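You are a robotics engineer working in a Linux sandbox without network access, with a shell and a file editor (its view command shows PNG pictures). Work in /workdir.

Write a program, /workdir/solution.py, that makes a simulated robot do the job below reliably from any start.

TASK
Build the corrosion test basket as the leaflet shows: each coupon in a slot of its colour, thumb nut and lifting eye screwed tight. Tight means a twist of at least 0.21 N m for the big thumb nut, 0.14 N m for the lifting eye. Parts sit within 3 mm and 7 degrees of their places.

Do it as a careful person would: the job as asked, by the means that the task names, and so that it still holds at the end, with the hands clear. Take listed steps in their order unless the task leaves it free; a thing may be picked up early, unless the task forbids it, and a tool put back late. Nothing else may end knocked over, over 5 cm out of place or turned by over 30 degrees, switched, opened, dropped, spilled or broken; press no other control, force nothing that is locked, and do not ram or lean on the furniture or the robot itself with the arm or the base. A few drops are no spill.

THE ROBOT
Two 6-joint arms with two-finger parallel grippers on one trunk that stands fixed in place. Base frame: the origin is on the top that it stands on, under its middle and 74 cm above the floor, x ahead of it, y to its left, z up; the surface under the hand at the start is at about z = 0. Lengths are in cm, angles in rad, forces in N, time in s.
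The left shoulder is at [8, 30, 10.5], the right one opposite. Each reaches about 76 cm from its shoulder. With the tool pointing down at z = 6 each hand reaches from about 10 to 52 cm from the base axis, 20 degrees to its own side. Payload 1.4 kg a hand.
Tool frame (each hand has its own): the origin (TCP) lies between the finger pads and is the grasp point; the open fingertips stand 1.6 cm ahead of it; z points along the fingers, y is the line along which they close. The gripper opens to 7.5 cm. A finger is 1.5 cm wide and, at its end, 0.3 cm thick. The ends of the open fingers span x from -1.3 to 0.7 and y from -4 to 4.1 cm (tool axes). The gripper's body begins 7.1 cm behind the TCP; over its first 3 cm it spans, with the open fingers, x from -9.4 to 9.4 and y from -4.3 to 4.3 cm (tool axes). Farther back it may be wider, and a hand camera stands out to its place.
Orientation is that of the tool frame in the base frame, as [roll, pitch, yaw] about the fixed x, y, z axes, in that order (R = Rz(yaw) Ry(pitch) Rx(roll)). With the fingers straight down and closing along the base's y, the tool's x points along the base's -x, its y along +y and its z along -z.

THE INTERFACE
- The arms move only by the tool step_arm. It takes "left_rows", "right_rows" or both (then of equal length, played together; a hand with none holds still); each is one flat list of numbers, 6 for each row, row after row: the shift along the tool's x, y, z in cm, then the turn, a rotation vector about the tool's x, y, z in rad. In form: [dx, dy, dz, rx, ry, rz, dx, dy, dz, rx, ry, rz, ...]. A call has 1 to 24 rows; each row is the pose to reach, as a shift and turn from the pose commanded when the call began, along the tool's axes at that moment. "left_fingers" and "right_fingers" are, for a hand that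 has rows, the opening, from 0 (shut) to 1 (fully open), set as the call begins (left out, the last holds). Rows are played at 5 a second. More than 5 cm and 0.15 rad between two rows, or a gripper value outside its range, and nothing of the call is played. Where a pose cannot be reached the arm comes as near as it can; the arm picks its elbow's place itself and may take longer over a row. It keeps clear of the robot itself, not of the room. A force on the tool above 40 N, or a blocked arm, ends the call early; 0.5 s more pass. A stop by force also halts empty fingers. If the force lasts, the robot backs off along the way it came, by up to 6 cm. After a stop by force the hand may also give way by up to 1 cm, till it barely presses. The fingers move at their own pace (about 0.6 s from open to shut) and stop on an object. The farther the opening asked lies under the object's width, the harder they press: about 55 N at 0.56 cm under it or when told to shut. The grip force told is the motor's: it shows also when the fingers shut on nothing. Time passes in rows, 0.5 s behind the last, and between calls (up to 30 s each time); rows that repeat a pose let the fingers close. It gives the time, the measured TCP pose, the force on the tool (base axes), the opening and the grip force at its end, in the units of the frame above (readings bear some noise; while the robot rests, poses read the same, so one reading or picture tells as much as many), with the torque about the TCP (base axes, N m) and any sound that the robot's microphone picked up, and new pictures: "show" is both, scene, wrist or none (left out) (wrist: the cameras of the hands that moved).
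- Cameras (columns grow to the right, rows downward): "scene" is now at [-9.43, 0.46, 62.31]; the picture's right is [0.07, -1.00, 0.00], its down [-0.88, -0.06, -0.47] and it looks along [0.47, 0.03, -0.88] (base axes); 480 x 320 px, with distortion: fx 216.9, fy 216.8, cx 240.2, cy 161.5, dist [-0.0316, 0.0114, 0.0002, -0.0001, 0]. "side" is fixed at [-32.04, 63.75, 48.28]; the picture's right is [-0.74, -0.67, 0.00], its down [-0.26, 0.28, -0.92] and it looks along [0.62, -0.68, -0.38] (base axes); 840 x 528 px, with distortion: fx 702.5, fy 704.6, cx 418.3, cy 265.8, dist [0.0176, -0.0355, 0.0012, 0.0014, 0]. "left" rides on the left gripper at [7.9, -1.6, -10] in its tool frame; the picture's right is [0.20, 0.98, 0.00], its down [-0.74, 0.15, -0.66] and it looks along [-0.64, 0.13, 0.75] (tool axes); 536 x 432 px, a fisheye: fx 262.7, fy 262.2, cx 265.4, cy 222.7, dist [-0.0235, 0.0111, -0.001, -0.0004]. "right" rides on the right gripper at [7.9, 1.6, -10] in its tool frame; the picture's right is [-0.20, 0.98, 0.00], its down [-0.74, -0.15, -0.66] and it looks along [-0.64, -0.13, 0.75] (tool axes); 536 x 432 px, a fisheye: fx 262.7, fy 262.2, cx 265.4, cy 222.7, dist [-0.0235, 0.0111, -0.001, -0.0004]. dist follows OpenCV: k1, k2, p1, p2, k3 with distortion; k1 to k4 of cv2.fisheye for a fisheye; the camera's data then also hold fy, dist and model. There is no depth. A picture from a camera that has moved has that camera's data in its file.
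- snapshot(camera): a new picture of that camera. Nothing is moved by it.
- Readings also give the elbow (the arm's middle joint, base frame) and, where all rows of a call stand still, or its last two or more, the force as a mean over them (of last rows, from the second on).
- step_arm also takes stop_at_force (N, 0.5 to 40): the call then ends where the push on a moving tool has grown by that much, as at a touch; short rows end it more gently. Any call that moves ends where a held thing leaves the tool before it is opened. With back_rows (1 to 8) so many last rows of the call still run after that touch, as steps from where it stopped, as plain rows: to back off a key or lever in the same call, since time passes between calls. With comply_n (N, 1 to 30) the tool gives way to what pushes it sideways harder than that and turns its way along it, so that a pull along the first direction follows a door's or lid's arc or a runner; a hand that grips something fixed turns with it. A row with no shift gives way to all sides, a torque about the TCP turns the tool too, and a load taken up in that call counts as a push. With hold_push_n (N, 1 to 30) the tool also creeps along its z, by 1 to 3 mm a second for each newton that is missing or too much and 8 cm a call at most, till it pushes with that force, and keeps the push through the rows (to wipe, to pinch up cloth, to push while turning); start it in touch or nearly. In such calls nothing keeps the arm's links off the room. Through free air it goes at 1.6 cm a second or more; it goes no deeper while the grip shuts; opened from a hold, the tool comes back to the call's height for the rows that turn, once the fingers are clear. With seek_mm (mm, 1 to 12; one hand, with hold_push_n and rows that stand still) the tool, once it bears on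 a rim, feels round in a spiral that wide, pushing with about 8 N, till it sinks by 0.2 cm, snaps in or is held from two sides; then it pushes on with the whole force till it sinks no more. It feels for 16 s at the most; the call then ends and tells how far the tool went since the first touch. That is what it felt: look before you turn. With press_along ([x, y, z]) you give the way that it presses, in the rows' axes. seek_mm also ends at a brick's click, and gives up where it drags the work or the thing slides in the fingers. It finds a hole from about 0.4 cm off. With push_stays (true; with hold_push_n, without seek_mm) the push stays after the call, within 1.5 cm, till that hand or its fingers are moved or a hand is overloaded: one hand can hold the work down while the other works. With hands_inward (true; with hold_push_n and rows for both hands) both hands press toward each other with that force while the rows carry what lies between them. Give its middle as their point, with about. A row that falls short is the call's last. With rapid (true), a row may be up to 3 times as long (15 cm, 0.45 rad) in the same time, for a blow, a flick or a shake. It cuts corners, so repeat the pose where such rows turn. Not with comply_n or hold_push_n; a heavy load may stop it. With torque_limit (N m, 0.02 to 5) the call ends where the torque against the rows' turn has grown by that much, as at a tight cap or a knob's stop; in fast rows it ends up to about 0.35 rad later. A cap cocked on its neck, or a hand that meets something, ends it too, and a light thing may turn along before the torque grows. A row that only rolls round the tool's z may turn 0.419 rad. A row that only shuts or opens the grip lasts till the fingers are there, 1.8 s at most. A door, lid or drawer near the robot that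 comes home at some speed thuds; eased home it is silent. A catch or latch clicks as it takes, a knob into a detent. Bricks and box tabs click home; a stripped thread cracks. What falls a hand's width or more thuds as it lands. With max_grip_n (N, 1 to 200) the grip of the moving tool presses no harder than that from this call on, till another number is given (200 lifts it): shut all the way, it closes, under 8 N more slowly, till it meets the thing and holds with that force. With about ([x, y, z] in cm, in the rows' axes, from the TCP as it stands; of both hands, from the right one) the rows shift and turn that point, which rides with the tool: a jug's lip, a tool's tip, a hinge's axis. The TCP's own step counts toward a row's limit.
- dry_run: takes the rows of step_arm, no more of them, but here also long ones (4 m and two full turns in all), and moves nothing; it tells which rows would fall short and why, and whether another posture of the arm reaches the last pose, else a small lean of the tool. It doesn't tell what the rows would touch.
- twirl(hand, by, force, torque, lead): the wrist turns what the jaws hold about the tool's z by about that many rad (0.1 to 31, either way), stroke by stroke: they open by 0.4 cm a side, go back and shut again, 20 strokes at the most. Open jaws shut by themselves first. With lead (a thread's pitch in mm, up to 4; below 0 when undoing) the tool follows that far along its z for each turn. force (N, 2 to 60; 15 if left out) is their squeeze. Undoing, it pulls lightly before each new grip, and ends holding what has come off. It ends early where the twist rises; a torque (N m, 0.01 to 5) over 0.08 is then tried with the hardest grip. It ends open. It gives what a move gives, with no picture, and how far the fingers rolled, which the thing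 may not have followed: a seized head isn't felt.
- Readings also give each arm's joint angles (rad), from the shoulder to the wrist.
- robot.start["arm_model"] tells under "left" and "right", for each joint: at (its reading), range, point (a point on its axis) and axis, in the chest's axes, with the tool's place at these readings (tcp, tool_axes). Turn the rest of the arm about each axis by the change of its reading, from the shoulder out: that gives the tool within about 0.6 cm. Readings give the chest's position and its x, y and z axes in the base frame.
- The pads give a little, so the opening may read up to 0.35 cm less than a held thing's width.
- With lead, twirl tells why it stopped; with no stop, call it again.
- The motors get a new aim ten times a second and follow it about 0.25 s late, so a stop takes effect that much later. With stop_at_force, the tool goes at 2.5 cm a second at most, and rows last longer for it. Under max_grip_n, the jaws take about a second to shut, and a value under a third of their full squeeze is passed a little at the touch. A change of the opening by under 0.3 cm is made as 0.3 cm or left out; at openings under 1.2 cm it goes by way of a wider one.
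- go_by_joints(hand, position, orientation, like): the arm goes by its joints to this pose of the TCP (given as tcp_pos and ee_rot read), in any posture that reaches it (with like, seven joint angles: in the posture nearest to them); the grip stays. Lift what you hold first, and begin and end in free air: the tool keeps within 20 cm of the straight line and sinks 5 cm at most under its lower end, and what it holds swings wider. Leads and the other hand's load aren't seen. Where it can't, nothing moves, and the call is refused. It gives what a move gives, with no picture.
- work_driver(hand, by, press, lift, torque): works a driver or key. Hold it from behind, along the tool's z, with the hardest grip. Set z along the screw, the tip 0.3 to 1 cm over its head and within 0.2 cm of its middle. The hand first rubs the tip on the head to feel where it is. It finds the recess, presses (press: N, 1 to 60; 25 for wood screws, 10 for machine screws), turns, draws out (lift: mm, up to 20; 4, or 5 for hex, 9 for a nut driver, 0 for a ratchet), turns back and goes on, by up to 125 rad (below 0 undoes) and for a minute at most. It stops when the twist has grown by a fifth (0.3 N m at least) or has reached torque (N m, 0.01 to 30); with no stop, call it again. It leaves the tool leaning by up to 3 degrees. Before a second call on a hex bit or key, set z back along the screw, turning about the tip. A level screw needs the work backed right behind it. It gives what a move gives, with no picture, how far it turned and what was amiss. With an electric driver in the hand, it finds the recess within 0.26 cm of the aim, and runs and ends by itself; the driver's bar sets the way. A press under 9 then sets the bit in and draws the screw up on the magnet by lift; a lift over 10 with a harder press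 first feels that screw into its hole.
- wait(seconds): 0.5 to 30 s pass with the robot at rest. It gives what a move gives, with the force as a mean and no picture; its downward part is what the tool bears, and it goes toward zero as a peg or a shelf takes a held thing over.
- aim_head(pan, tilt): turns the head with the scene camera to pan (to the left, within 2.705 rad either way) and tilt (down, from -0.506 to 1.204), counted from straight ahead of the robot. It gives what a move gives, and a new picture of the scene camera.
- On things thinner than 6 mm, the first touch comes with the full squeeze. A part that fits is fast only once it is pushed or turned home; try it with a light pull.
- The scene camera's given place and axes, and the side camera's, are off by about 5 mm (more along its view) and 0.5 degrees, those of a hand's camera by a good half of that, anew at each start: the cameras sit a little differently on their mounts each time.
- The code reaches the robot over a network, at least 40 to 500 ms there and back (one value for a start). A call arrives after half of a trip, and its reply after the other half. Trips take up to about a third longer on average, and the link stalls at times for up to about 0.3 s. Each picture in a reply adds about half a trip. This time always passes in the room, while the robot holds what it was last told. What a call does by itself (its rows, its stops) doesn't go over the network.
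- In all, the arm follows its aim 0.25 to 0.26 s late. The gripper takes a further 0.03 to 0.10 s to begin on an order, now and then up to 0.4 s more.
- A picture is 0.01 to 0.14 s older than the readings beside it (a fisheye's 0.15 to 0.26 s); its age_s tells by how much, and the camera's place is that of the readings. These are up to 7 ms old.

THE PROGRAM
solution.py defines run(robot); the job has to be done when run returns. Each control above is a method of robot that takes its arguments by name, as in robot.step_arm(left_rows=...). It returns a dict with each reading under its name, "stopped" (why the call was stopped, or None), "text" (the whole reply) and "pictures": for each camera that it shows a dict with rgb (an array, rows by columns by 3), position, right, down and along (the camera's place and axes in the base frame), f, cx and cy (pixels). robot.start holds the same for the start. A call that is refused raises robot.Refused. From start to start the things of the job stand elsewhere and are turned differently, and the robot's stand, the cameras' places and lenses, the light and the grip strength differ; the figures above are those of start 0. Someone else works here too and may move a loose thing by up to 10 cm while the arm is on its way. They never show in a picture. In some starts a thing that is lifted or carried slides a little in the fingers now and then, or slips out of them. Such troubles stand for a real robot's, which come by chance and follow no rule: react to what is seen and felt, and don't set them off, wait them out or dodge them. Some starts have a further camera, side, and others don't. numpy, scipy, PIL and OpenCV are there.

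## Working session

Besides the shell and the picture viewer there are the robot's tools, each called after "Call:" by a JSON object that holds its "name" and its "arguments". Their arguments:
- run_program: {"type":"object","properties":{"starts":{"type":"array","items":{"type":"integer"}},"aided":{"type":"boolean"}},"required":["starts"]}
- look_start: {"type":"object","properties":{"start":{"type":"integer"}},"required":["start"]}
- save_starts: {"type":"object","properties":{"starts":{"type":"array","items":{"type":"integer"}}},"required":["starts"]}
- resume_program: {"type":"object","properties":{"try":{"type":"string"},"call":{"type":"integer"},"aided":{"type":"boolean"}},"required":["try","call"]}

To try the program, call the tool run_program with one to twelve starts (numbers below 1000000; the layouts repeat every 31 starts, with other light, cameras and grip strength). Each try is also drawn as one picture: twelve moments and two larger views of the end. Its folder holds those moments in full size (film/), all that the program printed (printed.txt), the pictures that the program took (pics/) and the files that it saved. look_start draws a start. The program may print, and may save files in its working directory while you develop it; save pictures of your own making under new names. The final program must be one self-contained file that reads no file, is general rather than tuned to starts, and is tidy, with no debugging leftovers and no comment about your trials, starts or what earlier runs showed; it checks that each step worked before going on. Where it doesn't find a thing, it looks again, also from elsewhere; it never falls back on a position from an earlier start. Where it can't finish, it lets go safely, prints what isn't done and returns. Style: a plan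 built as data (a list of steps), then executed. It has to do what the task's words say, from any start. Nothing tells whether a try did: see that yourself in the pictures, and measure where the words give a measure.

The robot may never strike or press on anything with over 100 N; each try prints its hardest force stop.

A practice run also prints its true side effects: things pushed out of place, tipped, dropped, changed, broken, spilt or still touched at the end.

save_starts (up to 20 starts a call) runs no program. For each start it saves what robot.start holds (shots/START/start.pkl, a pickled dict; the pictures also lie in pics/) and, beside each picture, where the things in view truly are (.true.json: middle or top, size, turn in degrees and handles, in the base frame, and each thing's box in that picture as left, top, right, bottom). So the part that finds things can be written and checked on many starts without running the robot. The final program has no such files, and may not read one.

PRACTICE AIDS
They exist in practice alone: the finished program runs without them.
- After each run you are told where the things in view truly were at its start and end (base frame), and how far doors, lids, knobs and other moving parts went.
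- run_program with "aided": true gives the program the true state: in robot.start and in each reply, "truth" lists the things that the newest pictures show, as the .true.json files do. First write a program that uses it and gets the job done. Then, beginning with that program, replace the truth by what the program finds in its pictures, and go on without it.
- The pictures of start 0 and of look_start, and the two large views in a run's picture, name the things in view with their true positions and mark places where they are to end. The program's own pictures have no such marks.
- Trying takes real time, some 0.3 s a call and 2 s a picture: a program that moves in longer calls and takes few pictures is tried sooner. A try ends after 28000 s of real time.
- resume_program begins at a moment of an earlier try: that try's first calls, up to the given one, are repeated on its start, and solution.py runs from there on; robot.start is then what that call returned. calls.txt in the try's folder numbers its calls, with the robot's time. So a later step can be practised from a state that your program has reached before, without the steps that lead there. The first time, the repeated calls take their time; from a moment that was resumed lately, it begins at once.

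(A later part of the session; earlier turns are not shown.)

```bash
cd /workdir; cat src/j_skills.py src/k_job.py
```

```text
# ---------------------------------------------------------------- handling the parts

PECKS = [np.zeros(3)] * 2 + [polar(radius, i * 2 * PI / count + radius) for radius, count in ((0.17, 6), (0.33, 8))
                             for i in range(count)]
PITCH = 0.125
WIGGLES = np.array([0, 2, -2, 4, -4, 6, -6, 9, -9]) * DEG


class Builder:
    """Carries out the steps of the plan."""

    def __init__(self, robot):
        self.robot, self.bench = robot, Bench(robot)
        self.eyes, self.planner = Eyes(self.bench), Planner(self.bench)
        self.things, self.arms = self.bench.things, list(self.bench.arms.values())
        self.plan = []

    # ------------------------------------------------------------ finding things

    def begin(self):
        """Calibrates the hand cameras, finds everything and has a close look at it."""
        for arm in self.arms:
            if not self.eyes.find_mount(arm, View(self.robot.start["pictures"][arm.side])):
                self.eyes.find_mount(arm, arm.look())
            arm.follow(np.linspace(arm.joints, PARKED * [0, 1, 1, 1, 1, 1], 6)[1:])
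            self.bench.park(arm)
        self.survey(list(LOOKS))
        small = sorted((self.things[name] for name in ("sleeve", "nut", "eye")), key=lambda thing: -thing.middle[1])
        left = [thing for thing in small if thing.middle[1] > 0]
        metals = {}
        for thing in [self.things[name] for name in ("keeper", "carrier", "foot")] + left + [self.things["rack"]] + small[len(left):]:
            arm, view = self.locate(thing)
            if thing.kind in ("carrier", "rack"):
                metals[thing.kind] = self.sort_by_metal(arm, view, thing)
        return [f"coupon {metals['rack'][metals['carrier'].index(slot)] + 1}" for slot in range(6)]

    def sort_by_metal(self, arm, view, thing):
        """The numbers of the two copper, the two brass and the two steel slots or coupons."""
        tints = self.eyes.tints(arm, view, thing)
        for arm, T in self.planner.viewpoints(thing, self.arms)[1:5] + [(None, None)]:
            redness, greenness = tints.T
            by_redness = np.argsort(-redness)
            order = sorted(by_redness[:4], key=lambda i: greenness[i] - redness[i]) + list(by_redness[4:])
            if -np.diff(redness[by_redness])[3] > 0.25 and np.diff((greenness - redness)[order])[1] > 0.08 and np.isfinite(tints).all():
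                return [int(i) for pair in np.reshape(order, (3, 2)) for i in sorted(pair)]
            if arm:
                self.bench.go(arm, T)
                view = self.eyes.look(arm, thing)
                if self.eyes.see(arm, view, thing):
                    fresh = self.eyes.tints(arm, view, thing)
                    tints = np.where(np.isnan(fresh), tints, fresh)
        raise Trouble(f"cannot tell the colours on the {thing.name}")

    def survey(self, names, avoid=()):
        """Finds these things roughly, by their colours in the head camera's picture."""
        for arm in self.arms:
            self.bench.park(arm)
        missing = list(names)
        for pan, tilt in HEAD_AIMS:
            self.robot.aim_head(pan=pan, tilt=tilt)
            survey = self.eyes.scene()
            others = [thing for thing in self.things.values() if thing.root.name not in missing]
            survey.explain([row for thing in others for row in thing.blocks()])
            for name in list(missing):
                places = [T for T, likeness in survey.candidates(name)
                          if likeness > 0.25 and all(norm(T[:2, 3] - place) > 2 for place in avoid)]
                if places:
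                    thing = self.bench.add(name, places[0], EYE_LYING if name == "eye" else None)
                    survey.explain([row for member in self.bench.family(thing) for row in member.blocks()])
                    missing.remove(name)
            if not missing:
                if len(names) == len(LOOKS):
                    self.bench.clutter = survey.clutter()
                return
        raise Trouble("cannot find the " + ", ".join(missing))

    def look_at(self, thing, arms, tries=2):
        """Looks at a thing from above, and from elsewhere if it is not seen. Returns the arm and its view, or None."""
        for arm, T in self.planner.viewpoints(thing, arms)[:tries]:
            self.bench.go(arm, T, None if self.bench.borne_by(arm) else Arm.OPEN)
            view = self.eyes.look(arm, thing)
            if self.eyes.see(arm, view, thing):
                return arm, view
            if self.eyes.scene().is_bare(thing.middle):
                break
        return None

    def locate(self, thing):
        """Has a close look at a thing on the bench, and searches for it if it is not where it was."""
        wrong = []
        for attempt in range(3):
            seen = self.look_at(thing, self.arms)
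            if seen:
                return seen
            wrong += [thing.middle[:2]] * (attempt > 0)
            self.survey([thing.name], wrong)
        raise Trouble(f"cannot make out the {thing.name}")

    def review(self):
        """Finds again whatever has left its place on the bench."""
        scene = self.eyes.scene()
        gone = [thing for thing in self.bench.borne_by(None) if scene.is_bare(thing.middle)]
        if gone:
            self.survey([thing.name for thing in gone])
        for thing in gone:
            self.locate(thing)

    # ------------------------------------------------------------ taking and leaving

    def pick(self, thing, grip, bearer):
        """Takes hold of a thing that is to go on bearer and lifts it, unless it turns out to stand elsewhere."""
        arm, handle, planned = grip.arm, grip.handle, thing.pose
        rise, target = 3.0 if thing.lying else handle.hover, grip.goal if bearer is None else inv(bearer.pose) @ grip.goal
        self.bench.go(arm, moved(planned @ grip.hold, rise * UP), handle.width + 1.8)
        if not self.eyes.see(arm, self.eyes.look(arm, thing), thing.root):
            self.locate(thing.root)
            return
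        change = twist(inv(planned) @ thing.pose)
        if norm(change[:3]) > 1.2 or norm(change[3:]) > 0.2:
            return
        T = thing.pose @ grip.hold
        if not arm.aim_known:
            arm.settle(moved(T, rise * UP), PAD, 1.0)
        arm.straight(T, moved(T, rise * UP), pace=0.8)
        arm.settle(T, PAD, 0.15)
        arm.fingers(0, handle.squeeze, 5)
        if not handle.fits(arm.gap):
            raise Trouble(f"the fingers missed the {thing.name}")
        thing.origin, thing.target, thing.handle = (thing.local, thing.bearer), (target, bearer), handle
        off = twist(inv(arm.pose) @ thing.pose @ grip.hold) * [1, 0, 1, 0, 1, 0]
        thing.local, thing.bearer, arm.load = pose(off[:3], off[3:]) @ inv(grip.hold), arm, handle.weight
        arm.straight(moved(arm.pose, 3.0 * UP), pace=0.7)

    def check_hold(self, thing):
        """Makes sure that the hand still has the thing, and sees how. Returns the picture."""
        arm = thing.bearer
        view = arm.look()
        if not thing.handle.fits(arm.gap):
            raise Trouble(f"the {thing.name} has slipped out of the fingers")
        self.eyes.see(arm, view, thing)
        return view

    def let_go(self, thing):
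        """Opens the fingers where the thing rests at its target, and backs away."""
        arm, handle, T = thing.bearer, thing.handle, thing.bearer.pose
        arm.load = 0.0
        arm.play([arm.command_for(arm.joints)[0]] * 2)
        arm.fingers(handle.width + 0.9, rows=2)
        thing.local, thing.bearer = thing.target
        self.bench.withdraw(arm, T, handle.hover)

    def set_down(self, thing):
        """Stands a held thing at its target on the bench."""
        arm, goal = thing.bearer, thing.target[0]
        self.bench.go(arm, moved(goal, 3.0 * UP) @ inv(thing.local))
        self.check_hold(thing)
        T = goal @ inv(thing.local)
        arm.straight(moved(T, -0.25 * UP), moved(T, 3.0 * UP), pace=0.5)
        self.let_go(thing)
        self.bench.add(thing.name, goal @ inv(thing.posture))

    def fetch(self, step):
        """Takes the step's part in a grip that suits its place, after putting it down more handily if need be."""
        thing, base = self.things[step.part], self.things[step.on]
        for _ in range(7):
            if thing.held and thing.target[1] is base:
                return
            if thing.held:
                self.set_down(thing)
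                self.locate(thing)
            self.review()
            goal = base.pose @ step.seat
            grip = direct = self.planner.direct(thing, goal, step.depth + 0.8)[0]
            if direct.merit < 1.2 and thing.bearer is None:
                grip = max(direct, self.planner.detour(thing, goal, step.depth + 0.8), key=lambda grip: grip.merit)
            if not grip.merit:
                raise Trouble(f"no grip suits the {thing.name}")
            self.pick(thing, grip, base if grip is direct else None)
        raise Trouble(f"cannot get hold of the {thing.name}")

    # ------------------------------------------------------------ putting together

    def take_aim(self, thing, depth):
        """Sees the held part and its place in one picture, and brings it over that place."""
        arm, (seat, base) = thing.bearer, thing.target
        for T in self.planner.aiming_poses(arm, thing, base.pose @ seat @ at(0, 0, depth))[:3]:
            self.bench.go(arm, T)
            if self.eyes.see(arm, self.check_hold(thing), base.root):
                return self.bench.approach(arm, base.pose @ seat @ at(0, 0, depth + 1.0) @ inv(thing.local))
        raise Trouble(f"the {base.name} is not where it was")

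    def push_to(self, arm, thing, seat, height, pace):
        """Lowers the held part along the upright of its seat; returns by how much it stays above that height."""
        now = apply(inv(seat), thing.pose[:3, 3])[2]
        arm.straight(seat @ at(0, 0, height) @ inv(thing.local), seat @ at(0, 0, now) @ inv(thing.local), pace)
        return apply(inv(seat), thing.pose[:3, 3])[2] - height

    def enter(self, arm, thing, seat, height):
        """Holds the part just above the height at which it meets its guide, and tries whether it goes in."""
        T = seat @ at(0, 0, height + 0.35) @ inv(thing.local)
        arm.straight(T, pace=1.0)
        arm.settle(T, thing.local[:3, 3], 0.1)
        return self.push_to(arm, thing, seat, height - 1.0, 0.25) < 0.62

    def insert(self, thing, step):
        """Lowers the held part into its place; where it does not go in at once, tries a little to each side."""
        arm, (seat, base) = thing.bearer, thing.target
        for attempt, peck in enumerate(PECKS):
            if attempt < 2:
                self.take_aim(thing, step.depth)
            goal = moved(base.pose @ seat, peck)
            if self.enter(arm, thing, goal, step.depth):
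                break
            self.push_to(arm, thing, goal, step.depth + 0.8, 0.6)
        else:
            raise Trouble(f"the {thing.name} does not go into its place")
        for height in np.arange(step.depth - 3.5, step.catch + 0.9, -2.5):
            if self.push_to(arm, thing, goal, height, 0.8) > 1.0:
                raise Trouble(f"the {thing.name} sticks on the rod")
        if step.catch:
            goal = next((goal @ at(0, 0, 0, yaw) for yaw in WIGGLES
                         if self.enter(arm, thing, goal @ at(0, 0, 0, yaw), step.catch)), goal)
        if self.push_to(arm, thing, goal, -0.45, 0.5) > 1.1:
            raise Trouble(f"the {thing.name} does not go home")

    def confirm(self, arm, thing):
        if not (self.eyes.see(arm, arm.look(), thing) or self.look_at(thing, [arm], 3)):
            raise Trouble(f"the {thing.name} is not seen in its place")

    def fit(self, step):
        """Puts a part in its place."""
        thing = self.things[step.part]
        if thing.bearer is not self.things[step.on]:
            self.fetch(step)
            self.insert(thing, step)
            self.let_go(thing)
        self.confirm(min(self.arms, key=lambda arm: arm.parked), thing)

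    def sweep(self, arm, frame, hold, start, end):
        """Takes the tool round the upright of frame, from one angle to another."""
        angles = np.linspace(start, end, int(abs(end - start) / 0.3) + 2)[1:]
        arm.follow([arm.solve(frame @ at(0, 0, 0, angle) @ hold) for angle in angles], rapid=True)

    def screw(self, step):
        """Screws the part down in half turns, with smaller steps as the twist rises, until it is well past tight."""
        thing, base = self.things[step.part], self.things[step.on]
        grip = self.planner.stroke(thing, base.pose @ step.seat)
        if not grip.merit:
            raise Trouble(f"no hand can turn the {thing.name}")
        arm, hold, heading = grip.arm, grip.hold, np.arctan2(-grip.hold[0, 1], grip.hold[1, 1])
        angle = wrap(yaw_of(inv(step.seat) @ thing.local) - heading, PI) if thing.kind == "eye" else PI / 2
        self.bench.go(arm, base.pose @ step.seat @ at(0, 0, 0, angle) @ hold, STROKE_GAP)
        if not self.eyes.see(arm, arm.look(), base):
            self.locate(base)
            raise Trouble(f"the {base.name} is not where it was")
        frame, torque, strained = base.pose @ step.seat, 0.0, 0.0
        arm.settle(frame @ at(0, 0, 0, angle) @ hold, PAD)
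        for _ in range(int(2 * step.depth / PITCH) + 8):
            arm.fingers(0, 60, 3)
            while angle > 1e-6 - PI / 2:
                turn = min(PI / 4 if torque < 0.5 * step.torque else 0.14, angle + PI / 2)
                self.sweep(arm, frame, hold, angle, angle - turn)
                angle, torque = angle - turn, arm.twisting()
                thing.local = at(*thing.local[:3, 3], yaw_of(step.seat) + heading + angle)
                strained = (strained + turn) * (torque > 1.2 * step.torque)
                if strained > 0.2 and (torque > step.torque + 0.15 or strained > 1.0):
                    arm.fingers(STROKE_GAP, rows=2)
                    thing.local[:3, 3] = step.seat[:3, 3]
                    self.bench.withdraw(arm, arm.pose, 3.0)
                    return self.confirm(arm, thing)
            arm.fingers(STROKE_GAP, rows=2)
            self.sweep(arm, frame, hold, angle, PI / 2)
            angle = PI / 2
        raise Trouble(f"the {thing.name} does not get tight")

    def stand(self, step):
        """Stands the foot where both hands can work on it."""
        foot = self.things[step.part]
        for _ in range(4):
            if foot.held:
                self.set_down(foot)
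                return self.locate(foot)
            self.review()
            grip = self.planner.station(self.plan[1:])[0]
            if grip is None:
                return None
            self.pick(foot, grip, None)
        raise Trouble("cannot get hold of the foot")

    # ------------------------------------------------------------ carrying out a step

    def recover(self, step):
        """Gets the hands clear after a mishap, and finds out what has become of the step's part."""
        thing, arm = self.things[step.part], min(self.arms, key=lambda arm: arm.parked)
        handle = thing.handle if thing.held else HANDLES[thing.kind]
        if not thing.held:
            if not arm.parked:
                arm.fingers(max(arm.gap, handle.width + 1.2))
                self.bench.withdraw(arm, arm.pose, handle.hover)
            return
        places = [(local if bearer is None else bearer.pose @ local, local, bearer) for local, bearer in (thing.target, thing.origin)]
        under = [place for place in places if norm((place[0] - thing.pose)[:2, 3]) < 2.5]
        if handle.fits(arm.gap):
            rise = places[0][0][2, 3] + step.depth + 1.0 - thing.pose[2, 3]
            if under and rise > 0:
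                arm.straight(moved(arm.pose, rise * UP), pace=0.8)
            return
        arm.load = 0.0
        if under:
            thing.local, thing.bearer = under[0][1:]
        else:
            thing.local, thing.bearer = at(*thing.middle[:2], 0, yaw_of(thing.pose)) @ thing.posture, None
        self.bench.withdraw(arm, arm.pose, handle.hover)
        if thing.bearer is None:
            self.bench.add(thing.name, thing.pose @ inv(thing.posture))
            self.locate(thing)

    def perform(self, step):
        for attempts_left in range(4, -1, -1):
            try:
                return getattr(self, step.action)(step)
            except Trouble:
                if not attempts_left:
                    raise
                self.recover(step)

    def finish(self):
        """Puts down whatever is still held, and takes both hands away."""
        for thing in [thing for thing in self.things.values() if thing.held]:
            spots, room = self.planner.free_places(max(thing.shape[0][4], 2.5), [thing])
            for spot in spots[np.argsort(np.linalg.norm(spots - thing.middle[:2], axis=1) - np.minimum(room, 4))][::8]:
                for yaw in YAWS[::2]:
                    goal = at(*spot, 0, yaw) @ thing.posture
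                    if thing.held and thing.bearer.slack(goal @ inv(thing.local)) > 0.15:
                        thing.target = goal, None
                        self.set_down(thing)
        for arm in self.arms:
            self.bench.park(arm)


# ---------------------------------------------------------------- the plan

class Step:
    """One line of the leaflet. seat is the part's place on the part that it goes on.

    It meets its guide at depth above the seat, and a pin or the rods' tips at catch above it."""

    def __init__(self, action, part, on=None, seat=None, depth=0.0, catch=0.0, torque=None):
        self.action, self.part, self.on, self.seat = action, part, on, seat
        self.depth, self.catch, self.torque = depth, catch, torque


def make_plan(coupon_for_slot):
    return [
        Step("stand", "foot"),
        Step("fit", "carrier", "foot", at(0, 0, 1.5), depth=13.3, catch=1.5),
        Step("fit", "sleeve", "foot", at(0, 0, 5.1), depth=9.7),
        *[Step("fit", coupon, "carrier", at(*polar(SLOT_RADIUS, i * PI / 3, 0.4), i * PI / 3), depth=1.4)
          for i, coupon in enumerate(coupon_for_slot)],
        *[Step("fit", f"guard rod {i + 1}", "carrier", at(*polar(HOLE_RADIUS, angle, 0.4)), depth=1.4)
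          for i, angle in enumerate(HOLE_ANGLES)],
        Step("fit", "keeper", "foot", at(0, 0, 9.1), depth=5.7, catch=0.9),
        Step("fit", "washer", "foot", at(0, 0, 11.5), depth=3.3),
        Step("fit", "nut", "foot", at(0, 0, 12.85), depth=1.95),
        Step("screw", "nut", "foot", at(0, 0, 12.0), depth=0.85, torque=0.21),
        Step("fit", "eye", "foot", at(0, 0, 14.1), depth=0.7),
        Step("screw", "eye", "foot", at(0, 0, 13.6), depth=0.5, torque=0.14),
    ]


def run(robot):
    builder = Builder(robot)
    to_do = make_plan([f"coupon {i + 1}" for i in range(6)])
    try:
        builder.plan = make_plan(builder.begin())
        to_do = list(builder.plan)
        while to_do:
            builder.perform(to_do[0])
            del to_do[0]
        print("The basket is built, with the thumb nut and the lifting eye tight.")
    except (Trouble, robot.Refused) as trouble:
        print(f"Stopped: {trouble}. Not done: " + ", ".join(f"{step.action} {step.part}" for step in to_do) + ".")
    try:
        builder.finish()
    except (Trouble, robot.Refused) as trouble:
        print(f"The hands are not clear: {trouble}.")
```

```bash
cd /workdir; cat dev/harness.py dev/trace.py dev/r1.py dev/res.py dev/r2.py dev/off.py dev/t2.py dev/p1.py dev/lib.py; cat tools/L.sh tools/S.sh tools/fits.py tools/inhand.py tools/mont.py; nproc
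```

```text
# ======== development harness (not part of the final program) ========
import os, pickle, time, traceback, sys
from PIL import Image
np.set_printoptions(precision=2, suppress=True, linewidth=170)
class Dev:
    calls = 0; t = 0; truth = {}; n = 0; logf = None; reply = None
def log(*a):
    if Dev.logf is None: Dev.logf = open('log.txt', 'w')
    print(f'[{Dev.calls:4d} {Dev.t:6.1f}]', *a, file=Dev.logf, flush=True)
def tw(T): return twist(T) * [1, 1, 1, 57.3, 57.3, 57.3]
class Wrapped:
    def __init__(s, robot): s.r = robot; s.start = robot.start; s.Refused = robot.Refused; s.note(robot.start)
    def note(s, r):
        Dev.t = r.get('time_s', Dev.t); Dev.reply = r
        for t in r.get('truth') or []: Dev.truth.setdefault(t['name'], []); 
        if r.get('truth'):
            for n in {t['name'] for t in r['truth']}: Dev.truth[n] = [t for t in r['truth'] if t['name'] == n]
    def __getattr__(s, name):
        def call(**kw):
            r = getattr(s.r, name)(**kw); Dev.calls += 1; s.note(r)
            extra = [l for l in r['text'].split('\n') if not any(l.startswith(p) for p in ('time_s', 'left_', 'right_', 'chest', 'head', 'left joints', 'right joints', 'pictures', 'truth'))]
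            if r.get('stopped') or (extra and name != 'snapshot'): log('  !', name, r.get('stopped'), '|', ' / '.join(extra)[:500])
            return r
        return call
_fit = fit
def fit(view, model, guess, spread, screens=(), *a, **k):
    f = _fit(view, model, guess, spread, screens, *a, **k)
    who = sys._getframe(1); label = who.f_code.co_name + '_' + str(who.f_locals.get('name') or getattr(who.f_locals.get('thing'), 'name', '')).replace(' ', '')
    Dev.n += 1
    log(f'  fit{Dev.n} {label} share {f.share:.2f} n {f.count} moved', tw(inv(guess) @ f.pose))
    try:
        e = placed(inv(view.pose) @ f.pose, visible_edges(view, model, f.pose, screens))
        uv, _, off, h = find_edges(view, e, 1.5)
        lo = np.maximum(uv.min(0) - 20, 0).astype(int); hi = np.minimum(uv.max(0) + 20, view.rgb.shape[1::-1]).astype(int)
        sc = min(8, 520 / max(hi - lo))
        im = cv2.resize(view.rgb[lo[1]:hi[1], lo[0]:hi[0]].astype(np.uint8), None, fx=sc, fy=sc, interpolation=cv2.INTER_CUBIC)
        for p, ok in zip(uv, (h > 5) & (abs(off) < .6)):
            q = (p - lo + .5) * sc - .5
            cv2.circle(im, (int(q[0] * 16), int(q[1] * 16)), 18, (0, 255, 0) if ok else (255, 0, 255), -1, cv2.LINE_AA, 4)
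        cv2.putText(im, f'{Dev.n} {label}', (3, 14), 0, .5, (255, 255, 0), 1)
        os.makedirs('fits', exist_ok=True); Image.fromarray(im).save(f'fits/{Dev.n:03d}.jpg', quality=88)
    except Exception as ex: log('  no overlay', ex)
    return f
class _P(pickle.Pickler):
    def persistent_id(s, o): return 'robot' if isinstance(o, Wrapped) else None
def dump(obj, path):
    class P(pickle.Pickler):
        def reducer_override(s, o):
            if isinstance(o, type) or type(o).__name__ == 'function':
                if globals().get(o.__name__) is o and o.__module__ == __name__: return (getattr, (_NS, o.__name__))
            return NotImplemented
        def persistent_id(s, o): return 'robot' if isinstance(o, Wrapped) else 'ns' if o is _NS else None
    with open(path, 'wb') as f: P(f).dump((obj, Dev.calls))
def save_state(obj, tag=''):
    os.makedirs('states', exist_ok=True); dump(obj, f'states/{Dev.calls}.pkl'); log('STATE', Dev.calls, tag)
class _NSC:
    def __getattr__(s, n): return globals()[n]
_NS = _NSC()
def load_state(path, robot):
    class U(pickle.Unpickler):
        def persistent_load(s, pid): return robot if pid == 'robot' else _NS
    obj, Dev.calls = U(open(path, 'rb')).load()
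    return obj
TRUE_NAMES = {'foot': 'basket foot', 'carrier': 'slotted carrier', 'keeper': 'keeper disc', 'sleeve': 'spacer sleeve', 'nut': 'big thumb nut', 'eye': 'lifting eye', 'washer': 'thick washer'}
def true_pose(name):
    if name == 'rack':
        w = Dev.truth['thick washer'][0]; yaw = (w['yaw'] + 90) * DEG
        return at(*w['centre'][:2], 0, yaw) @ at(10.5, 3.2)
    t = Dev.truth[TRUE_NAMES[name]][0]
    return at(*t['centre'][:2], t['foot_top_z'][0], t['yaw'] * DEG)
def truth_line(*names):
    return '; '.join(f"{n} {t['centre']} yaw {t['yaw']} tilt {t['tilt']}" for n in names for t in Dev.truth.get(TRUE_NAMES.get(n, n), []))

# ---- tracing
def _desc(x):
    if isinstance(x, Thing): return x.name
    if isinstance(x, Arm): return x.side
    if isinstance(x, Step): return f'<{x.action} {x.part}>'
    if isinstance(x, Grip): return f'grip({x.merit:.1f} {x.arm.side if x.arm else None})'
    if isinstance(x, np.ndarray): return str(x[:3, 3]) if x.shape == (4, 4) else str(x) if x.size < 8 else '..'
    if isinstance(x, (list, tuple)): return '[' + ','.join(_desc(y) for y in x[:4]) + ']'
    if isinstance(x, float): return f'{x:.2f}'
    if isinstance(x, (View, Survey)): return ''
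    return str(x)
Dev.depth = 0
def _trace(cls, name, after=None, enter=True):
    f = getattr(cls, name)
    def g(self, *a, **k):
        if enter: log('.' * Dev.depth + name, *[_desc(x) for x in a])
        Dev.depth += 1
        try: r = f(self, *a, **k)
        finally: Dev.depth -= 1
        if after: log('.' * Dev.depth + '=' + name, _desc(r), after(self, *a))
        return r
    setattr(cls, name, g)
def nearest_truth(thing):
    names = [TRUE_NAMES[thing.kind]] if thing.kind in TRUE_NAMES else ['guard rod'] if thing.kind == 'guard' else [c + ' coupon' for c in ('copper', 'brass', 'steel')] if thing.kind == 'coupon' else []
    l = [t for n in names for t in Dev.truth.get(n, [])]
    return min(l, key=lambda t: norm(np.array(t['centre']) - thing.middle)) if l else None
def where(thing):
    T = thing.pose; s = f'{thing.name} est {T[:3, 3]} yaw {yaw_of(T) / DEG:.1f} tilt {tilt_of(T) / DEG:.1f}'
    if isinstance(thing.bearer, Arm): s += f' inhand {thing.local[:3, 3]}'
    elif thing.bearer: s += f' local {tw(thing.local)}'
    t = nearest_truth(thing)
    if t: s += f" TRUE {t['centre']} z0 {t['foot_top_z'][0]} yaw {t['yaw']} tilt {t['tilt']}"
    return s
def armline(arm):
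    T = arm.pose
    return f'tcp {T[:3, 3]} lean {180 - tilt_of(T) / DEG:.0f} gap {arm.gap} F {arm.force} lag {np.round((arm.aim - arm.read) * 1000).astype(int)}'
for _n in ('survey', 'look_at', 'locate', 'review', 'fetch', 'take_aim', 'insert', 'set_down', 'fit', 'stand', 'screw', 'recover'): _trace(Builder, _n)
_trace(Builder, 'pick', lambda s, t, g, b: armline(g.arm))
_trace(Builder, 'let_go')
_trace(Builder, 'push_to', lambda s, arm, t, seat, h, p: f'to {h:.2f} rel {tw(inv(seat) @ t.pose)} F {arm.force}', False)
_trace(Eyes, 'see', lambda s, arm, v, t: arm.side + ' ' + where(t), False)
_trace(Arm, 'settle', lambda s, T, p=AXIS, *a: f'miss {s.miss(T, p)} rot {tw(inv(T) @ s.pose)[3:]} droop {np.round(s.droop * 1000).astype(int)}', False)
_trace(Arm, 'fingers', lambda s, *a: armline(s), False)
_trace(Bench, 'route', lambda s, arm, goal, *a: f'{arm.side} to {goal[:3, 3]} lean {180 - tilt_of(goal) / DEG:.0f}', False)
_trace(Builder, 'sweep', lambda s, arm, *a: armline(arm) + f' M {arm.torque[2]} tw {arm.twisting():.2f}', False)
_trace(Planner, 'station', lambda s, *a: '', False)
_ti = Trouble.__init__
def _tinit(s, *a): _ti(s, *a); log('TROUBLE', *a)
Trouble.__init__ = _tinit
View.__getstate__ = lambda s: {**s.__dict__, 'rgb': cv2.imencode('.png', s.rgb.astype(np.uint8))[1]}
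View.__setstate__ = lambda s, d: s.__dict__.update({**d, 'rgb': cv2.imdecode(d['rgb'], 1).astype(np.float32)})
_see = Eyes.see
def _see_saved(self, arm, view, thing):
    if sys._getframe(1).f_code.co_name != 'see' and not os.environ.get('OFFLINE'):
        os.makedirs('sees', exist_ok=True); c, self.bench.clutter = self.bench.clutter, None
        dump((self, arm, view, thing, Dev.truth), f'sees/{Dev.n + 1}.pkl'); self.bench.clutter = c
    return _see(self, arm, view, thing)
Eyes.see = _see_saved
def evaluate(robot):
    robot.snapshot(camera='scene')
    if not Dev.truth: return 'no truth'
    F = true_pose('foot'); out = []
    def rel(t): return apply(inv(F), [*t['centre'][:2], t['foot_top_z'][0]])
    for n, z in (('carrier', 1.5), ('sleeve', 5.1), ('keeper', 9.1), ('washer', 11.5), ('nut', 12.0), ('eye', 13.6)):
        t = Dev.truth[TRUE_NAMES[n]][0]; d = rel(t) - [0, 0, z]
        if norm(d) > .2 or t['tilt'] > 3: out.append(f"{n} off {d} tilt {t['tilt']}")
    for n in ('copper coupon', 'brass coupon', 'steel coupon', 'guard rod'):
        for t in Dev.truth[n]:
            p = rel(t); a = np.arctan2(p[1], p[0]) / DEG % 360
            if abs(norm(p[:2]) - (4.6 if n[0] == 'g' else 3.6)) > .3 or abs(p[2] - 1.9) > .15 or t['tilt'] > 5: out.append(f"{n} at {p} tilt {t['tilt']}")
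            log(n, p, round(a), t['tilt'])
    return '; '.join(out) or 'ALL IN PLACE'
def run(robot):
    robot = Wrapped(robot); b = Builder(robot)
    try:
        b.plan = make_plan(b.begin())
        log([s.part for s in b.plan[3:9]])
        for step in b.plan:
            save_state(b, step.action + ' ' + step.part)
            b.perform(step)
        b.finish(); save_state(b, 'end')
        e = evaluate(robot); log('EVAL', e); print(e)
    except Exception as e: log(traceback.format_exc()); print('FAIL', repr(e))
    print('t', Dev.t, 'calls', Dev.calls)
def resume(robot, path):
    robot = Wrapped(robot); b = load_state(path, robot)
    for t in b.things.values(): t.edges, t.shape = KINDS[t.kind]
    b.plan = make_plan([s.part for s in b.plan[3:9]])
    return robot, b
def run(robot):
    robot, b = resume(robot, '/workdir/runs/020_start3/states/322.pkl')
    try:
        arm = b.bench.arms['right']; arm.take_in(robot.start); arm.aim, arm.aim_known = arm.read, False; Dev.calls = 389
        b.things['nut'].local = at(0, 0, 12.03)
        for step in b.plan[-3:]:
            save_state(b, step.action + ' ' + step.part)
            b.perform(step)
            robot.snapshot(camera='scene'); log(truth_line('foot', 'nut', 'eye'))
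    except Exception as e: log(traceback.format_exc()); print('FAIL', repr(e))
# offline replay of saved sightings: exec this, then see_case(run, n)
import sys,glob,os
os.environ['OFFLINE']='1'
exec(''.join(open(f).read() for f in sorted(glob.glob('/workdir/src/*.py'))+['/workdir/dev/harness.py','/workdir/dev/trace.py']))
os.makedirs('/workdir/runs/000_off',exist_ok=True); os.chdir('/workdir/runs/000_off'); Dev.logf=sys.stdout
def rundir(r): return sorted(glob.glob(f'/workdir/runs/*{r}'))[-1]
def case(r,n):
    eyes,arm,view,thing,Dev.truth=load_state(f'{rundir(r)}/sees/{n}.pkl',None)
    for t in eyes.bench.things.values(): t.edges,t.shape=KINDS[t.kind]
    return eyes,arm,view,thing
def state(r,n):
    b=load_state(f'{rundir(r)}/states/{n}.pkl',None)
    for t in b.things.values(): t.edges,t.shape=KINDS[t.kind]
    return b
if __name__=='__main__' and len(sys.argv)>2 and sys.argv[0].endswith('off.py'):
    for n in sys.argv[2:]:
        eyes,arm,view,thing=case(sys.argv[1],n); eyes.see(arm,view,thing)
exec(open('/workdir/dev/off.py').read())
Dev.logf=open('/dev/null','w')
res=[]
def fit(*a,**k):
    f=_fit(*a,**k); res.append((f.share,f.count,tw(inv(a[2])@f.pose),f.pose)); return f
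for r in sys.argv[1:]:
  for n in sorted(int(os.path.basename(f)[:-4]) for f in glob.glob(rundir(r)+'/sees/*.pkl')):
    eyes,arm,view,thing=case(r,n)
    if thing.bearer is arm:
        res.clear(); L=thing.local; t0=time.time(); F=arm.pose@pose(PAD); ok=eyes.see(arm,view,thing); t=nearest_truth(thing)
        print(r[-6:],n,thing.name[:8],'lean %.0f'%(180-tilt_of(arm.pose)/DEG),ok,' '.join('%.2f/%d'%x[:2] for x in res),tw(inv(pose(PAD))@thing.local@inv(L)@pose(PAD)),'tilt %.1f true %s'%(tilt_of(thing.pose)/DEG,t['tilt']),'%.1fs'%(time.time()-t0))
exec(open('/workdir/dev/lib.py').read())
class R: pass
def world(s):
    r=R(); r.start=pickle.load(open(f'/workdir/shots/{s}/start.pkl','rb')); b=Bench(r); T=truth(s)
    for k in LOOKS:
        P=tpose(T,k)
        b.add(k,P,EYE_LYING if k=='eye' else None)
    S=Survey(View(r.start['pictures']['scene'])); S.explain(b.obstacles()[len(FIXTURES):],2.5)
    taken=S.mask(0.,'white')&(MAP[...,0]>42)&(np.abs(MAP[...,1])<24)
    taken=cv2.morphologyEx(taken.astype(np.uint8),cv2.MORPH_OPEN,disc(1.3)); b.clutter=CELL*cv2.distanceTransform(1-taken,cv2.DIST_L2,5)
    return b
def desc(g,T):
    if not g.merit: return '-'
    G=T@g.hold; q=inverse(g.arm.side,G); lean=np.arcsin(-G[2,0])/DEG
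    return f'{g.arm.side[0]}{g.merit:.1f}({lean:.0f})'
if __name__=='__main__':
  for s in map(int,sys.argv[1:]):
    b=world(s); P=Planner(b); steps=make_plan([f'coupon {i+1}' for i in range(6)])[1:]; t0=time.time(); foot=b.things['foot']
    g,c=P.station(steps); out=f'{s} t{time.time()-t0:.0f} cost {c:.1f} {foot.pose[:2,3]} '
    if g: foot.local=g.goal; out+=f'-> {g.goal[:2,3]} {desc(g,g.goal)} '
    for st in steps:
        t=b.things[st.part]; goal=b.things[st.on].pose@st.seat
        if st.action=='screw': g=P.stroke(t,goal); out+=' scr:'+desc(g,goal); continue
        g,_=P.direct(t,goal,st.depth+.8); out+=' '+t.kind[:2]+':'
        if g.merit<1.2 and t.bearer is None:
            d=P.detour(t,goal,st.depth+.8)
            if d.merit>g.merit: out+='via'+desc(d,t.pose); t.local=d.goal; g,_=P.direct(t,goal,st.depth+.8)
        out+=desc(g,g.goal); t.local,t.bearer=st.seat,b.things[st.on]
    print(out,flush=True)
import sys,glob,pickle,os,time
sys.path.insert(0,'/workdir/tools')
exec(''.join(open(f).read() for f in sorted(glob.glob('/workdir/src/*.py'))))
from tab import truth
from PIL import Image
np.set_printoptions(precision=2,suppress=True,linewidth=170)
NAMES={'foot': 'basket foot', 'carrier': 'slotted carrier', 'keeper': 'keeper disc', 'sleeve': 'spacer sleeve', 'nut': 'big thumb nut', 'eye': 'lifting eye','rack':'thick washer'}
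def tpose(T,k):
    l=[t for t in T if t['name']==NAMES[k]]
    if not l: return None
    t=l[0]
    if k=='rack': return at(*t['centre'][:2],0,(t['yaw']+90)*DEG)@at(10.5,3.2)
    return at(*t['centre'][:2],0,t['yaw']*DEG)
#!/bin/bash
# L.sh run [from-line] [count]: compact log
f=$(ls -d /workdir/runs/*$1 | tail -1)/log.txt
sed -E 's/ +/ /g; s/\[ /[/g; s/ \]/]/g; s/=route \[\[.*\]\] (left|right) to/go \1/' $f | tail -n +${2:-1} | head -${3:-1000} | cut -c1-${W:-230}
#!/bin/bash
# S.sh run state-pattern [count]: log from the line that matches
W=${W:-200} /workdir/tools/L.sh $1 | awk -v p="$2" 'index($0,p){f=1} f' | grep -v "^\[[0-9. ]*\] \.*\(go \|look_at\|locate\|review\|fetch\)" | head -${3:-60}
import sys,glob
from PIL import Image
run=sorted(glob.glob(f'/workdir/runs/*{sys.argv[1]}*'))[-1]; ids=[]
for a in sys.argv[2:]:
    ids+=list(range(int(a.split('-')[0]),int(a.split('-')[-1])+1))
import os
ims=[Image.open(f'{run}/fits/{i:03d}.jpg') for i in ids if os.path.exists(f'{run}/fits/{i:03d}.jpg')]
S=400 if len(ims)>6 else 520; cols=4 if len(ims)>6 else 3
for i in ims: i.thumbnail((S,S))
rows=[ims[k:k+cols] for k in range(0,len(ims),cols)]
W=Image.new('RGB',(max(sum(i.width for i in r) for r in rows),sum(max(i.height for i in r) for r in rows))); y=0
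for r in rows:
    x=0
    for i in r: W.paste(i,(x,y)); x+=i.width
    y+=max(i.height for i in r)
W.save('/workdir/scratch/a.png')
import re,sys,glob
for f in sorted(sum((glob.glob(f'/workdir/runs/{a}*/log.txt') for a in sys.argv[1:]),[])):
    n=0
    for l in open(f):
        m=re.search(r'\[ *(\d+).*=see (\w+) (\w+) (.*) est \[(.*?)\] yaw (\S+) tilt (\S+) inhand \[(.*?)\] TRUE \[(.*?)\] z0 (\S+) yaw (\S+) tilt (\S+)',l)
        if m:
            n+=1; z=float(m[5].split()[2]); dz=float(m[10])-z; dt=float(m[12])-float(m[7])
            if m[2]=='False' or (float(m[7])<50 and (abs(dz)>.42 or float(m[12])>=3)) or abs(dt)>2.5: print(f.split('/')[-2],m[1],m[2],m[4],'dz %.2f tilt est %s true %s'%(dz,m[7],m[12]),'inhand',m[8])
    print(f.split('/')[-2],n,'in-hand looks')
import sys
from PIL import Image
# usage: mont.py out cols scale x0,y0,x1,y1|- files...
out,cols,sc,box=sys.argv[1],int(sys.argv[2]),float(sys.argv[3]),sys.argv[4]
ims=[Image.open(f).convert('RGB') for f in sys.argv[5:]]
if box!='-': ims=[i.crop(tuple(map(int,box.split(',')))) for i in ims]
ims=[i.resize((int(i.width*sc),int(i.height*sc)),Image.BICUBIC) for i in ims]
w=max(i.width for i in ims);h=max(i.height for i in ims)
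W=Image.new('RGB',(w*cols,h*((len(ims)+cols-1)//cols)))
for k,i in enumerate(ims): W.paste(i,(w*(k%cols),h*(k//cols)))
W.save(out)
2
```

View /workdir/start0/pics/000_side.png

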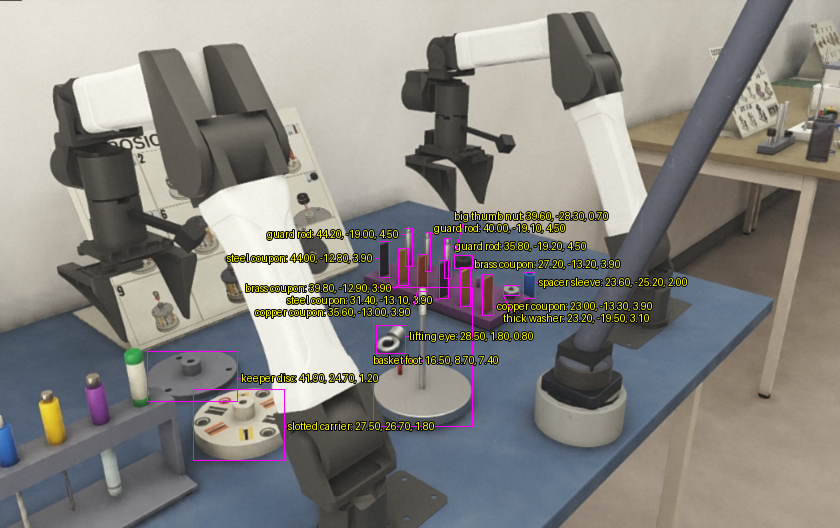

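```bash
cd /workdir; ls runs | tail -12; ls runs/025_start0; ls shots | tr '\n' ' '; W=170 tools/L.sh 025_start0 | tail -40; W=170 tools/L.sh 025_start2 | tail -30
```

```text
021_start3
022_start3
023_start3
024_start3
025_start0
025_start1
025_start11
025_start18
025_start2
025_start25
025_start29
025_start7
calls.txt
film
film.png
fits
log.txt
pics
printed.txt
sees
solution.py
states
0 1 10 11 12 14 15 16 17 18 19 2 20 21 22 23 24 25 26 27 28 29 3 30 31 32 33 34 4 44 5 6 7 8 9 [338 682.3] .go right [8.27 -61.97 24.86] lean 28
[340 692.0] TROUBLE the left arm finds no free way
[340 692.0] recover <screw nut>
[340 692.0] screw <screw nut>
[340 692.0] TROUBLE the left arm finds no free way
[340 692.0] recover <screw nut>
[340 692.0] screw <screw nut>
[340 692.0] TROUBLE the left arm finds no free way
[340 692.0] recover <screw nut>
[340 692.0] screw <screw nut>
[340 692.0] TROUBLE the left arm finds no free way
[340 692.0] recover <screw nut>
[340 692.0] screw <screw nut>
[340 692.0] TROUBLE the left arm finds no free way
[340 692.0] Traceback (most recent call last):
 File "solution.py", line 2003, in run
 b.perform(step)
 ~~~~~~~~~^^^^^^
 File "solution.py", line 1783, in perform
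 return getattr(self, step.action)(step)
 ~~~~~~~~~~~~~~~~~~~~~~~~~~^^^^^^
 File "solution.py", line 1941, in g
 try: r = f(self, *a, **k)
 ~^^^^^^^^^^^^^^^
 File "solution.py", line 1714, in screw
 self.bench.go(arm, base.pose @ step.seat @ at(0, 0, 0, angle) @ hold, STROKE_GAP)
 ~~~~~~~~~~~~~^^^^^^^^^^^^^^^^^^^^^^^^^^^^^^^^^^^^^^^^^^^^^^^^^^^^^^^^^^^^^^^^^^^^
 File "solution.py", line 1006, in go
 self.travel(arm, goal, opening, margin)
 ~~~~~~~~~~~^^^^^^^^^^^^^^^^^^^^^^^^^^^^
 File "solution.py", line 1010, in travel
 for q in self.route(arm, goal, max(arm.gap, opening or 0), margin):
 ~~~~~~~~~~^^^^^^^^^^^^^^^^^^^^^^^^^^^^^^^^^^^^^^^^^^^^^^^
 File "solution.py", line 1941, in g
 try: r = f(self, *a, **k)
 ~^^^^^^^^^^^^^^^
 File "solution.py", line 999, in route
 raise Trouble(f"the {arm.side} arm finds no free way")
<run_path>.Trouble: the left arm finds no free way

[338 680.1] recover <screw nut>
[339 681.6] .=fingers None tcp [18.53 1.82 24.07] lean 21 gap 4.36 F [0.5 1.4 -2.] lag [3 6 -9 6 -4 2]
[340 683.3] screw <screw nut>
[340 683.3] TROUBLE the left arm finds no free way
[340 683.3] Traceback (most recent call last):
 File "solution.py", line 2003, in run
 b.perform(step)
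 ~~~~~~~~~^^^^^^
 File "solution.py", line 1783, in perform
 return getattr(self, step.action)(step)
 ~~~~~~~~~~~~~~~~~~~~~~~~~~^^^^^^
 File "solution.py", line 1941, in g
 try: r = f(self, *a, **k)
 ~^^^^^^^^^^^^^^^
 File "solution.py", line 1714, in screw
 self.bench.go(arm, base.pose @ step.seat @ at(0, 0, 0, angle) @ hold, STROKE_GAP)
 ~~~~~~~~~~~~~^^^^^^^^^^^^^^^^^^^^^^^^^^^^^^^^^^^^^^^^^^^^^^^^^^^^^^^^^^^^^^^^^^^^
 File "solution.py", line 1006, in go
 self.travel(arm, goal, opening, margin)
 ~~~~~~~~~~~^^^^^^^^^^^^^^^^^^^^^^^^^^^^
 File "solution.py", line 1010, in travel
 for q in self.route(arm, goal, max(arm.gap, opening or 0), margin):
 ~~~~~~~~~~^^^^^^^^^^^^^^^^^^^^^^^^^^^^^^^^^^^^^^^^^^^^^^^
 File "solution.py", line 1941, in g
 try: r = f(self, *a, **k)
 ~^^^^^^^^^^^^^^^
 File "solution.py", line 999, in route
 raise Trouble(f"the {arm.side} arm finds no free way")
<run_path>.Trouble: the left arm finds no free way
```

```bash
cd /workdir; grep -h "  ! " runs/025_*/log.txt | sed -E 's/^\[[ 0-9.]*\]//' | cut -c1-420 | sed -E 's/[0-9]+(\.[0-9]+)?/N/g' | sort | uniq -c | sort -rn | head -20; grep -n -B6 -A8 "out of reach" runs/025_start7/log.txt | cut -c1-520 | head -60
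```

```text
      9    ! step_arm None | right hand out of reach, approached as far as the arm can: row N (row N: the arm would meet the other arm; short by N cm and N rad)
      4    ! step_arm None | right hand out of reach, approached as far as the arm can: row N (row N: joint N at its end (N is at the shoulder); short by N cm and N rad)
      4    ! step_arm None | left hand out of reach, approached as far as the arm can: row N (row N: the arm would meet the other arm; short by N cm and N rad)
      1    ! step_arm stopped in row N (left hand): the held thing left the tool; the commanded pose is now the measured one | stopped in row N (left hand): the held thing left the tool; the commanded pose is now the measured one
86-[  37   72.2] ..pick carrier grip(2.1 right) foot
87-[  37   72.2] ...=route [[ 1.5  -0.    1.35  1.3  -0.   -0.  ]] left to [ 8.27 61.97 24.86] lean 28
88-[  39   81.7] ...=route [[-1.67 -0.52  1.76  1.28  0.26  0.35],[ 1.54  0.92  0.86  1.3  -0.43  1.69]] right to [18.34 19.52  6.45] lean 25
89-[  43   95.4]   fit30 sight_foot share 0.92 n 87 moved [ 0.19 -0.01 -0.45 -2.36 -0.93  3.67]
90-[  43   95.4]   fit31 sight_carrier share 1.00 n 172 moved [-0.07 -0.03  0.08  0.04 -0.02  0.7 ]
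91-[  43   95.4] ...=see True right carrier est [19.   19.74  0.03] yaw 110.5 tilt 0.1 TRUE [18.4, 19.9, 1.8] z0 0.0 yaw 110.0 tilt 0
92:[  44   96.7]   ! step_arm None | right hand out of reach, approached as far as the arm can: row 1 (row 1: the arm would meet the other arm; short by 1.8 cm and 0.052 rad)
93:[  45   97.5]   ! step_arm None | right hand out of reach, approached as far as the arm can: row 1 (row 1: the arm would meet the other arm; short by 2.4 cm and 0.087 rad)
94:[  46   98.4]   ! step_arm None | right hand out of reach, approached as far as the arm can: row 1 (row 1: the arm would meet the other arm; short by 1.8 cm and 0.07 rad)
95-[  46   98.4] ...=settle None miss [ 0.94 -0.85  0.31] rot [-1.39  0.92  1.29] droop [ 17  14 -19 -16  22  24]
96:[  47   99.2]   ! step_arm None | right hand out of reach, approached as far as the arm can: row 1 (row 1: the arm would meet the other arm; short by 2.0 cm and 0.035 rad)
97:[  48  100.1]   ! step_arm None | right hand out of reach, approached as far as the arm can: row 1 (row 1: the arm would meet the other arm; short by 1.2 cm and 0.052 rad)
98:[  49  101.0]   ! step_arm None | right hand out of reach, approached as far as the arm can: row 1 (row 1: the arm would meet the other arm; short by 1.9 cm and 0.052 rad)
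99-[  49  101.0] ...=settle None miss [ 0.41 -0.97  2.19] rot [-2.09 -0.06  0.04] droop [ 30  27  40 -40  36  40]
100-[  50  102.9] ...=fingers None tcp [18.83 18.68  5.62] lean 25 gap 0.0 F [-0.2 -1.2 -0.2] lag [  32   31   94 -150   38   39]
101-[  50  102.9] TROUBLE the fingers missed the carrier
102-[  50  102.9] recover <fit carrier>
103-[  51  104.4] .=fingers None tcp [18.82 18.69  5.61] lean 25 gap 3.59 F [ 0.6 -0.1  1. ] lag [  32   32   92 -148   38   37]
104-[  52  106.2] fit <fit carrier>
105-[  52  106.2] .fetch <fit carrier>
106-[  52  106.2] ..review
107-[  53  106.2] ..pick carrier grip(2.1 right) foot
108-[  53  106.2] ...=route [[ 1.54  0.92  0.87  1.3  -0.43  1.71]] right to [18.49 19.69  6.47] lean 25
109:[  54  107.4]   ! step_arm None | right hand out of reach, approached as far as the arm can: row 1 (row 1: joint 4 at its end (1 is at the shoulder); short by 0.8 cm and 0.035 rad)
110-[  55  107.4]   fit32 sight_foot share 0.88 n 99 moved [ 0.04 -0.05 -0.05 -0.2  -0.29 -0.92]
111-[  55  107.4]   fit33 sight_carrier share 0.99 n 199 moved [ 0.02  0.    0.05  0.08 -0.02  0.14]
112-[  55  107.4] ...=see True right carrier est [18.84 19.69  0.03] yaw 109.8 tilt 0.1 TRUE [18.4, 19.9, 1.8] z0 0.0 yaw 110.0 tilt 0
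113-[  58  114.1] ...=settle None miss [-0.04 -2.35  2.64] rot [-5.43 -0.88 -2.47] droop [ 34  34  40 -40  31  36]
114-[  59  116.1] ...=fingers None tcp [18.3  17.33  6.28] lean 25 gap 0.0 F [-0.6 -0.2  0. ] lag [  35   37  132 -248   28   37]
115-[  59  116.1] TROUBLE the fingers missed the carrier
116-[  59  116.1] recover <fit carrier>
117-[  60  117.6] .=fingers None tcp [18.28 17.32  6.28] lean 25 gap 3.59 F [ 0.1  0.  -0.2] lag [  35   39  128 -246   28   35]
118:[  61  118.5]   ! step_arm None | right hand out of reach, approached as far as the arm can: row 1 (row 1: joint 4 at its end (1 is at the shoulder); short by 1.6 cm and 0.052 rad)
119-[  61  118.5] fit <fit carrier>
120-[  61  118.5] .fetch <fit carrier>
121-[  61  118.5] ..review
122-[  62  118.5] ..pick carrier grip(2.1 right) foot
123-[  62  118.5] ...=route [[ 1.54  0.93  0.85  1.31 -0.43  1.69]] right to [18.34 19.65  6.48] lean 25
124-[  64  120.5]   fit34 sight_foot share 0.95 n 96 moved [ 0.01  0.01 -0.03  0.14 -0.45  0.09]
125-[  64  120.5]   fit35 sight_carrier share 1.00 n 198 moved [ 0.01 -0.06  0.08 -0.05 -0.14 -0.93]
126-[  64  120.5] ...=see True right carrier est [18.98 19.78  0.05] yaw 108.6 tilt 0.1 TRUE [18.6, 20.3, 1.8] z0 0.0 yaw 109.0 tilt 0
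127:[  65  121.6]   ! step_arm None | right hand out of reach, approached as far as the arm can: row 1 (row 1: the arm would meet the other arm; short by 0.6 cm and 0.017 rad)
128:[  66  122.5]   ! step_arm None | right hand out of reach, approached as far as the arm can: row 1 (row 1: the arm would meet the other arm; short by 1.2 cm and 0.052 rad)
129:[  67  123.3]   ! step_arm None | right hand out of reach, approached as far as the arm can: row 1 (row 1: the arm would meet the other arm; short by 1.2 cm and 0.052 rad)
130-[  67  123.3] ...=settle None miss [-0.05 -1.69  1.89] rot [-2.53  0.29 -1.95] droop [ 31  40  22 -40  40  23]
131-[  68  125.2] ...=fingers None tcp [18.42 18.26  5.66] lean 25 gap 0.0 F [-0.4 -2.4  0.5] lag [  29   87   17 -114   47   20]
132-[  68  125.2] TROUBLE the fingers missed the carrier
133-[  68  125.2] recover <fit carrier>
134-[  69  126.6] .=fingers None tcp [18.44 18.29  5.67] lean 25 gap 3.59 F [-0.7 -0.4  1.2] lag [  30   87   17 -113   47   19]
135-[  70  128.5] fit <fit carrier>
136-[  70  128.5] .fetch <fit carrier>
137-[  70  128.5] ..review
138-[  71  128.5] ..pick carrier grip(2.0 left) foot
139-[  71  128.5] ...=route [[-1.5   0.04  1.22  1.39  0.    0.  ],[-1.5  -0.    1.35  1.3   0.    0.  ]] right to [  8.27 -61.97  24.86] lean 28
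140:[  72  129.7]   ! step_arm None | right hand out of reach, approached as far as the arm can: row 1 (row 1: joint 4 at its end (1 is at the shoulder); short by 1.1 cm and 0.017 rad)
141:[  73  130.6]   ! step_arm None | right hand out of reach, approached as far as the arm can: row 1 (row 1: joint 4 at its end (1 is at the shoulder); short by 3.1 cm and 0.122 rad)
142-[  74  131.8] ...=route [[ 1.49 -0.08  1.08  1.31 -0.   -0.  ],[-0.9  -0.19  1.98  1.41  0.14 -0.31],[-0.9  -0.02  2.01  1.4   0.14 -0.31],[-0.9   0.18  2.04  1.34  0.14 -0.31]] left to [19.14 19.29  6.5 ] lean 25
143:[  75  134.5]   ! step_arm None | left hand out of reach, approached as far as the arm can: row 10 (row 10: the arm would meet the other arm; short by 1.6 cm and 0.052 rad)
144:[  76  137.4]   ! step_arm None | left hand out of reach, approached as far as the arm can: row 11 (row 11: the arm would meet the other arm; short by 1.3 cm and 0.087 rad)
145-[  77  137.4]   fit36 sight_carrier share 0.00 n 0 moved [0. 0. 0. 0. 0. 0.]
```

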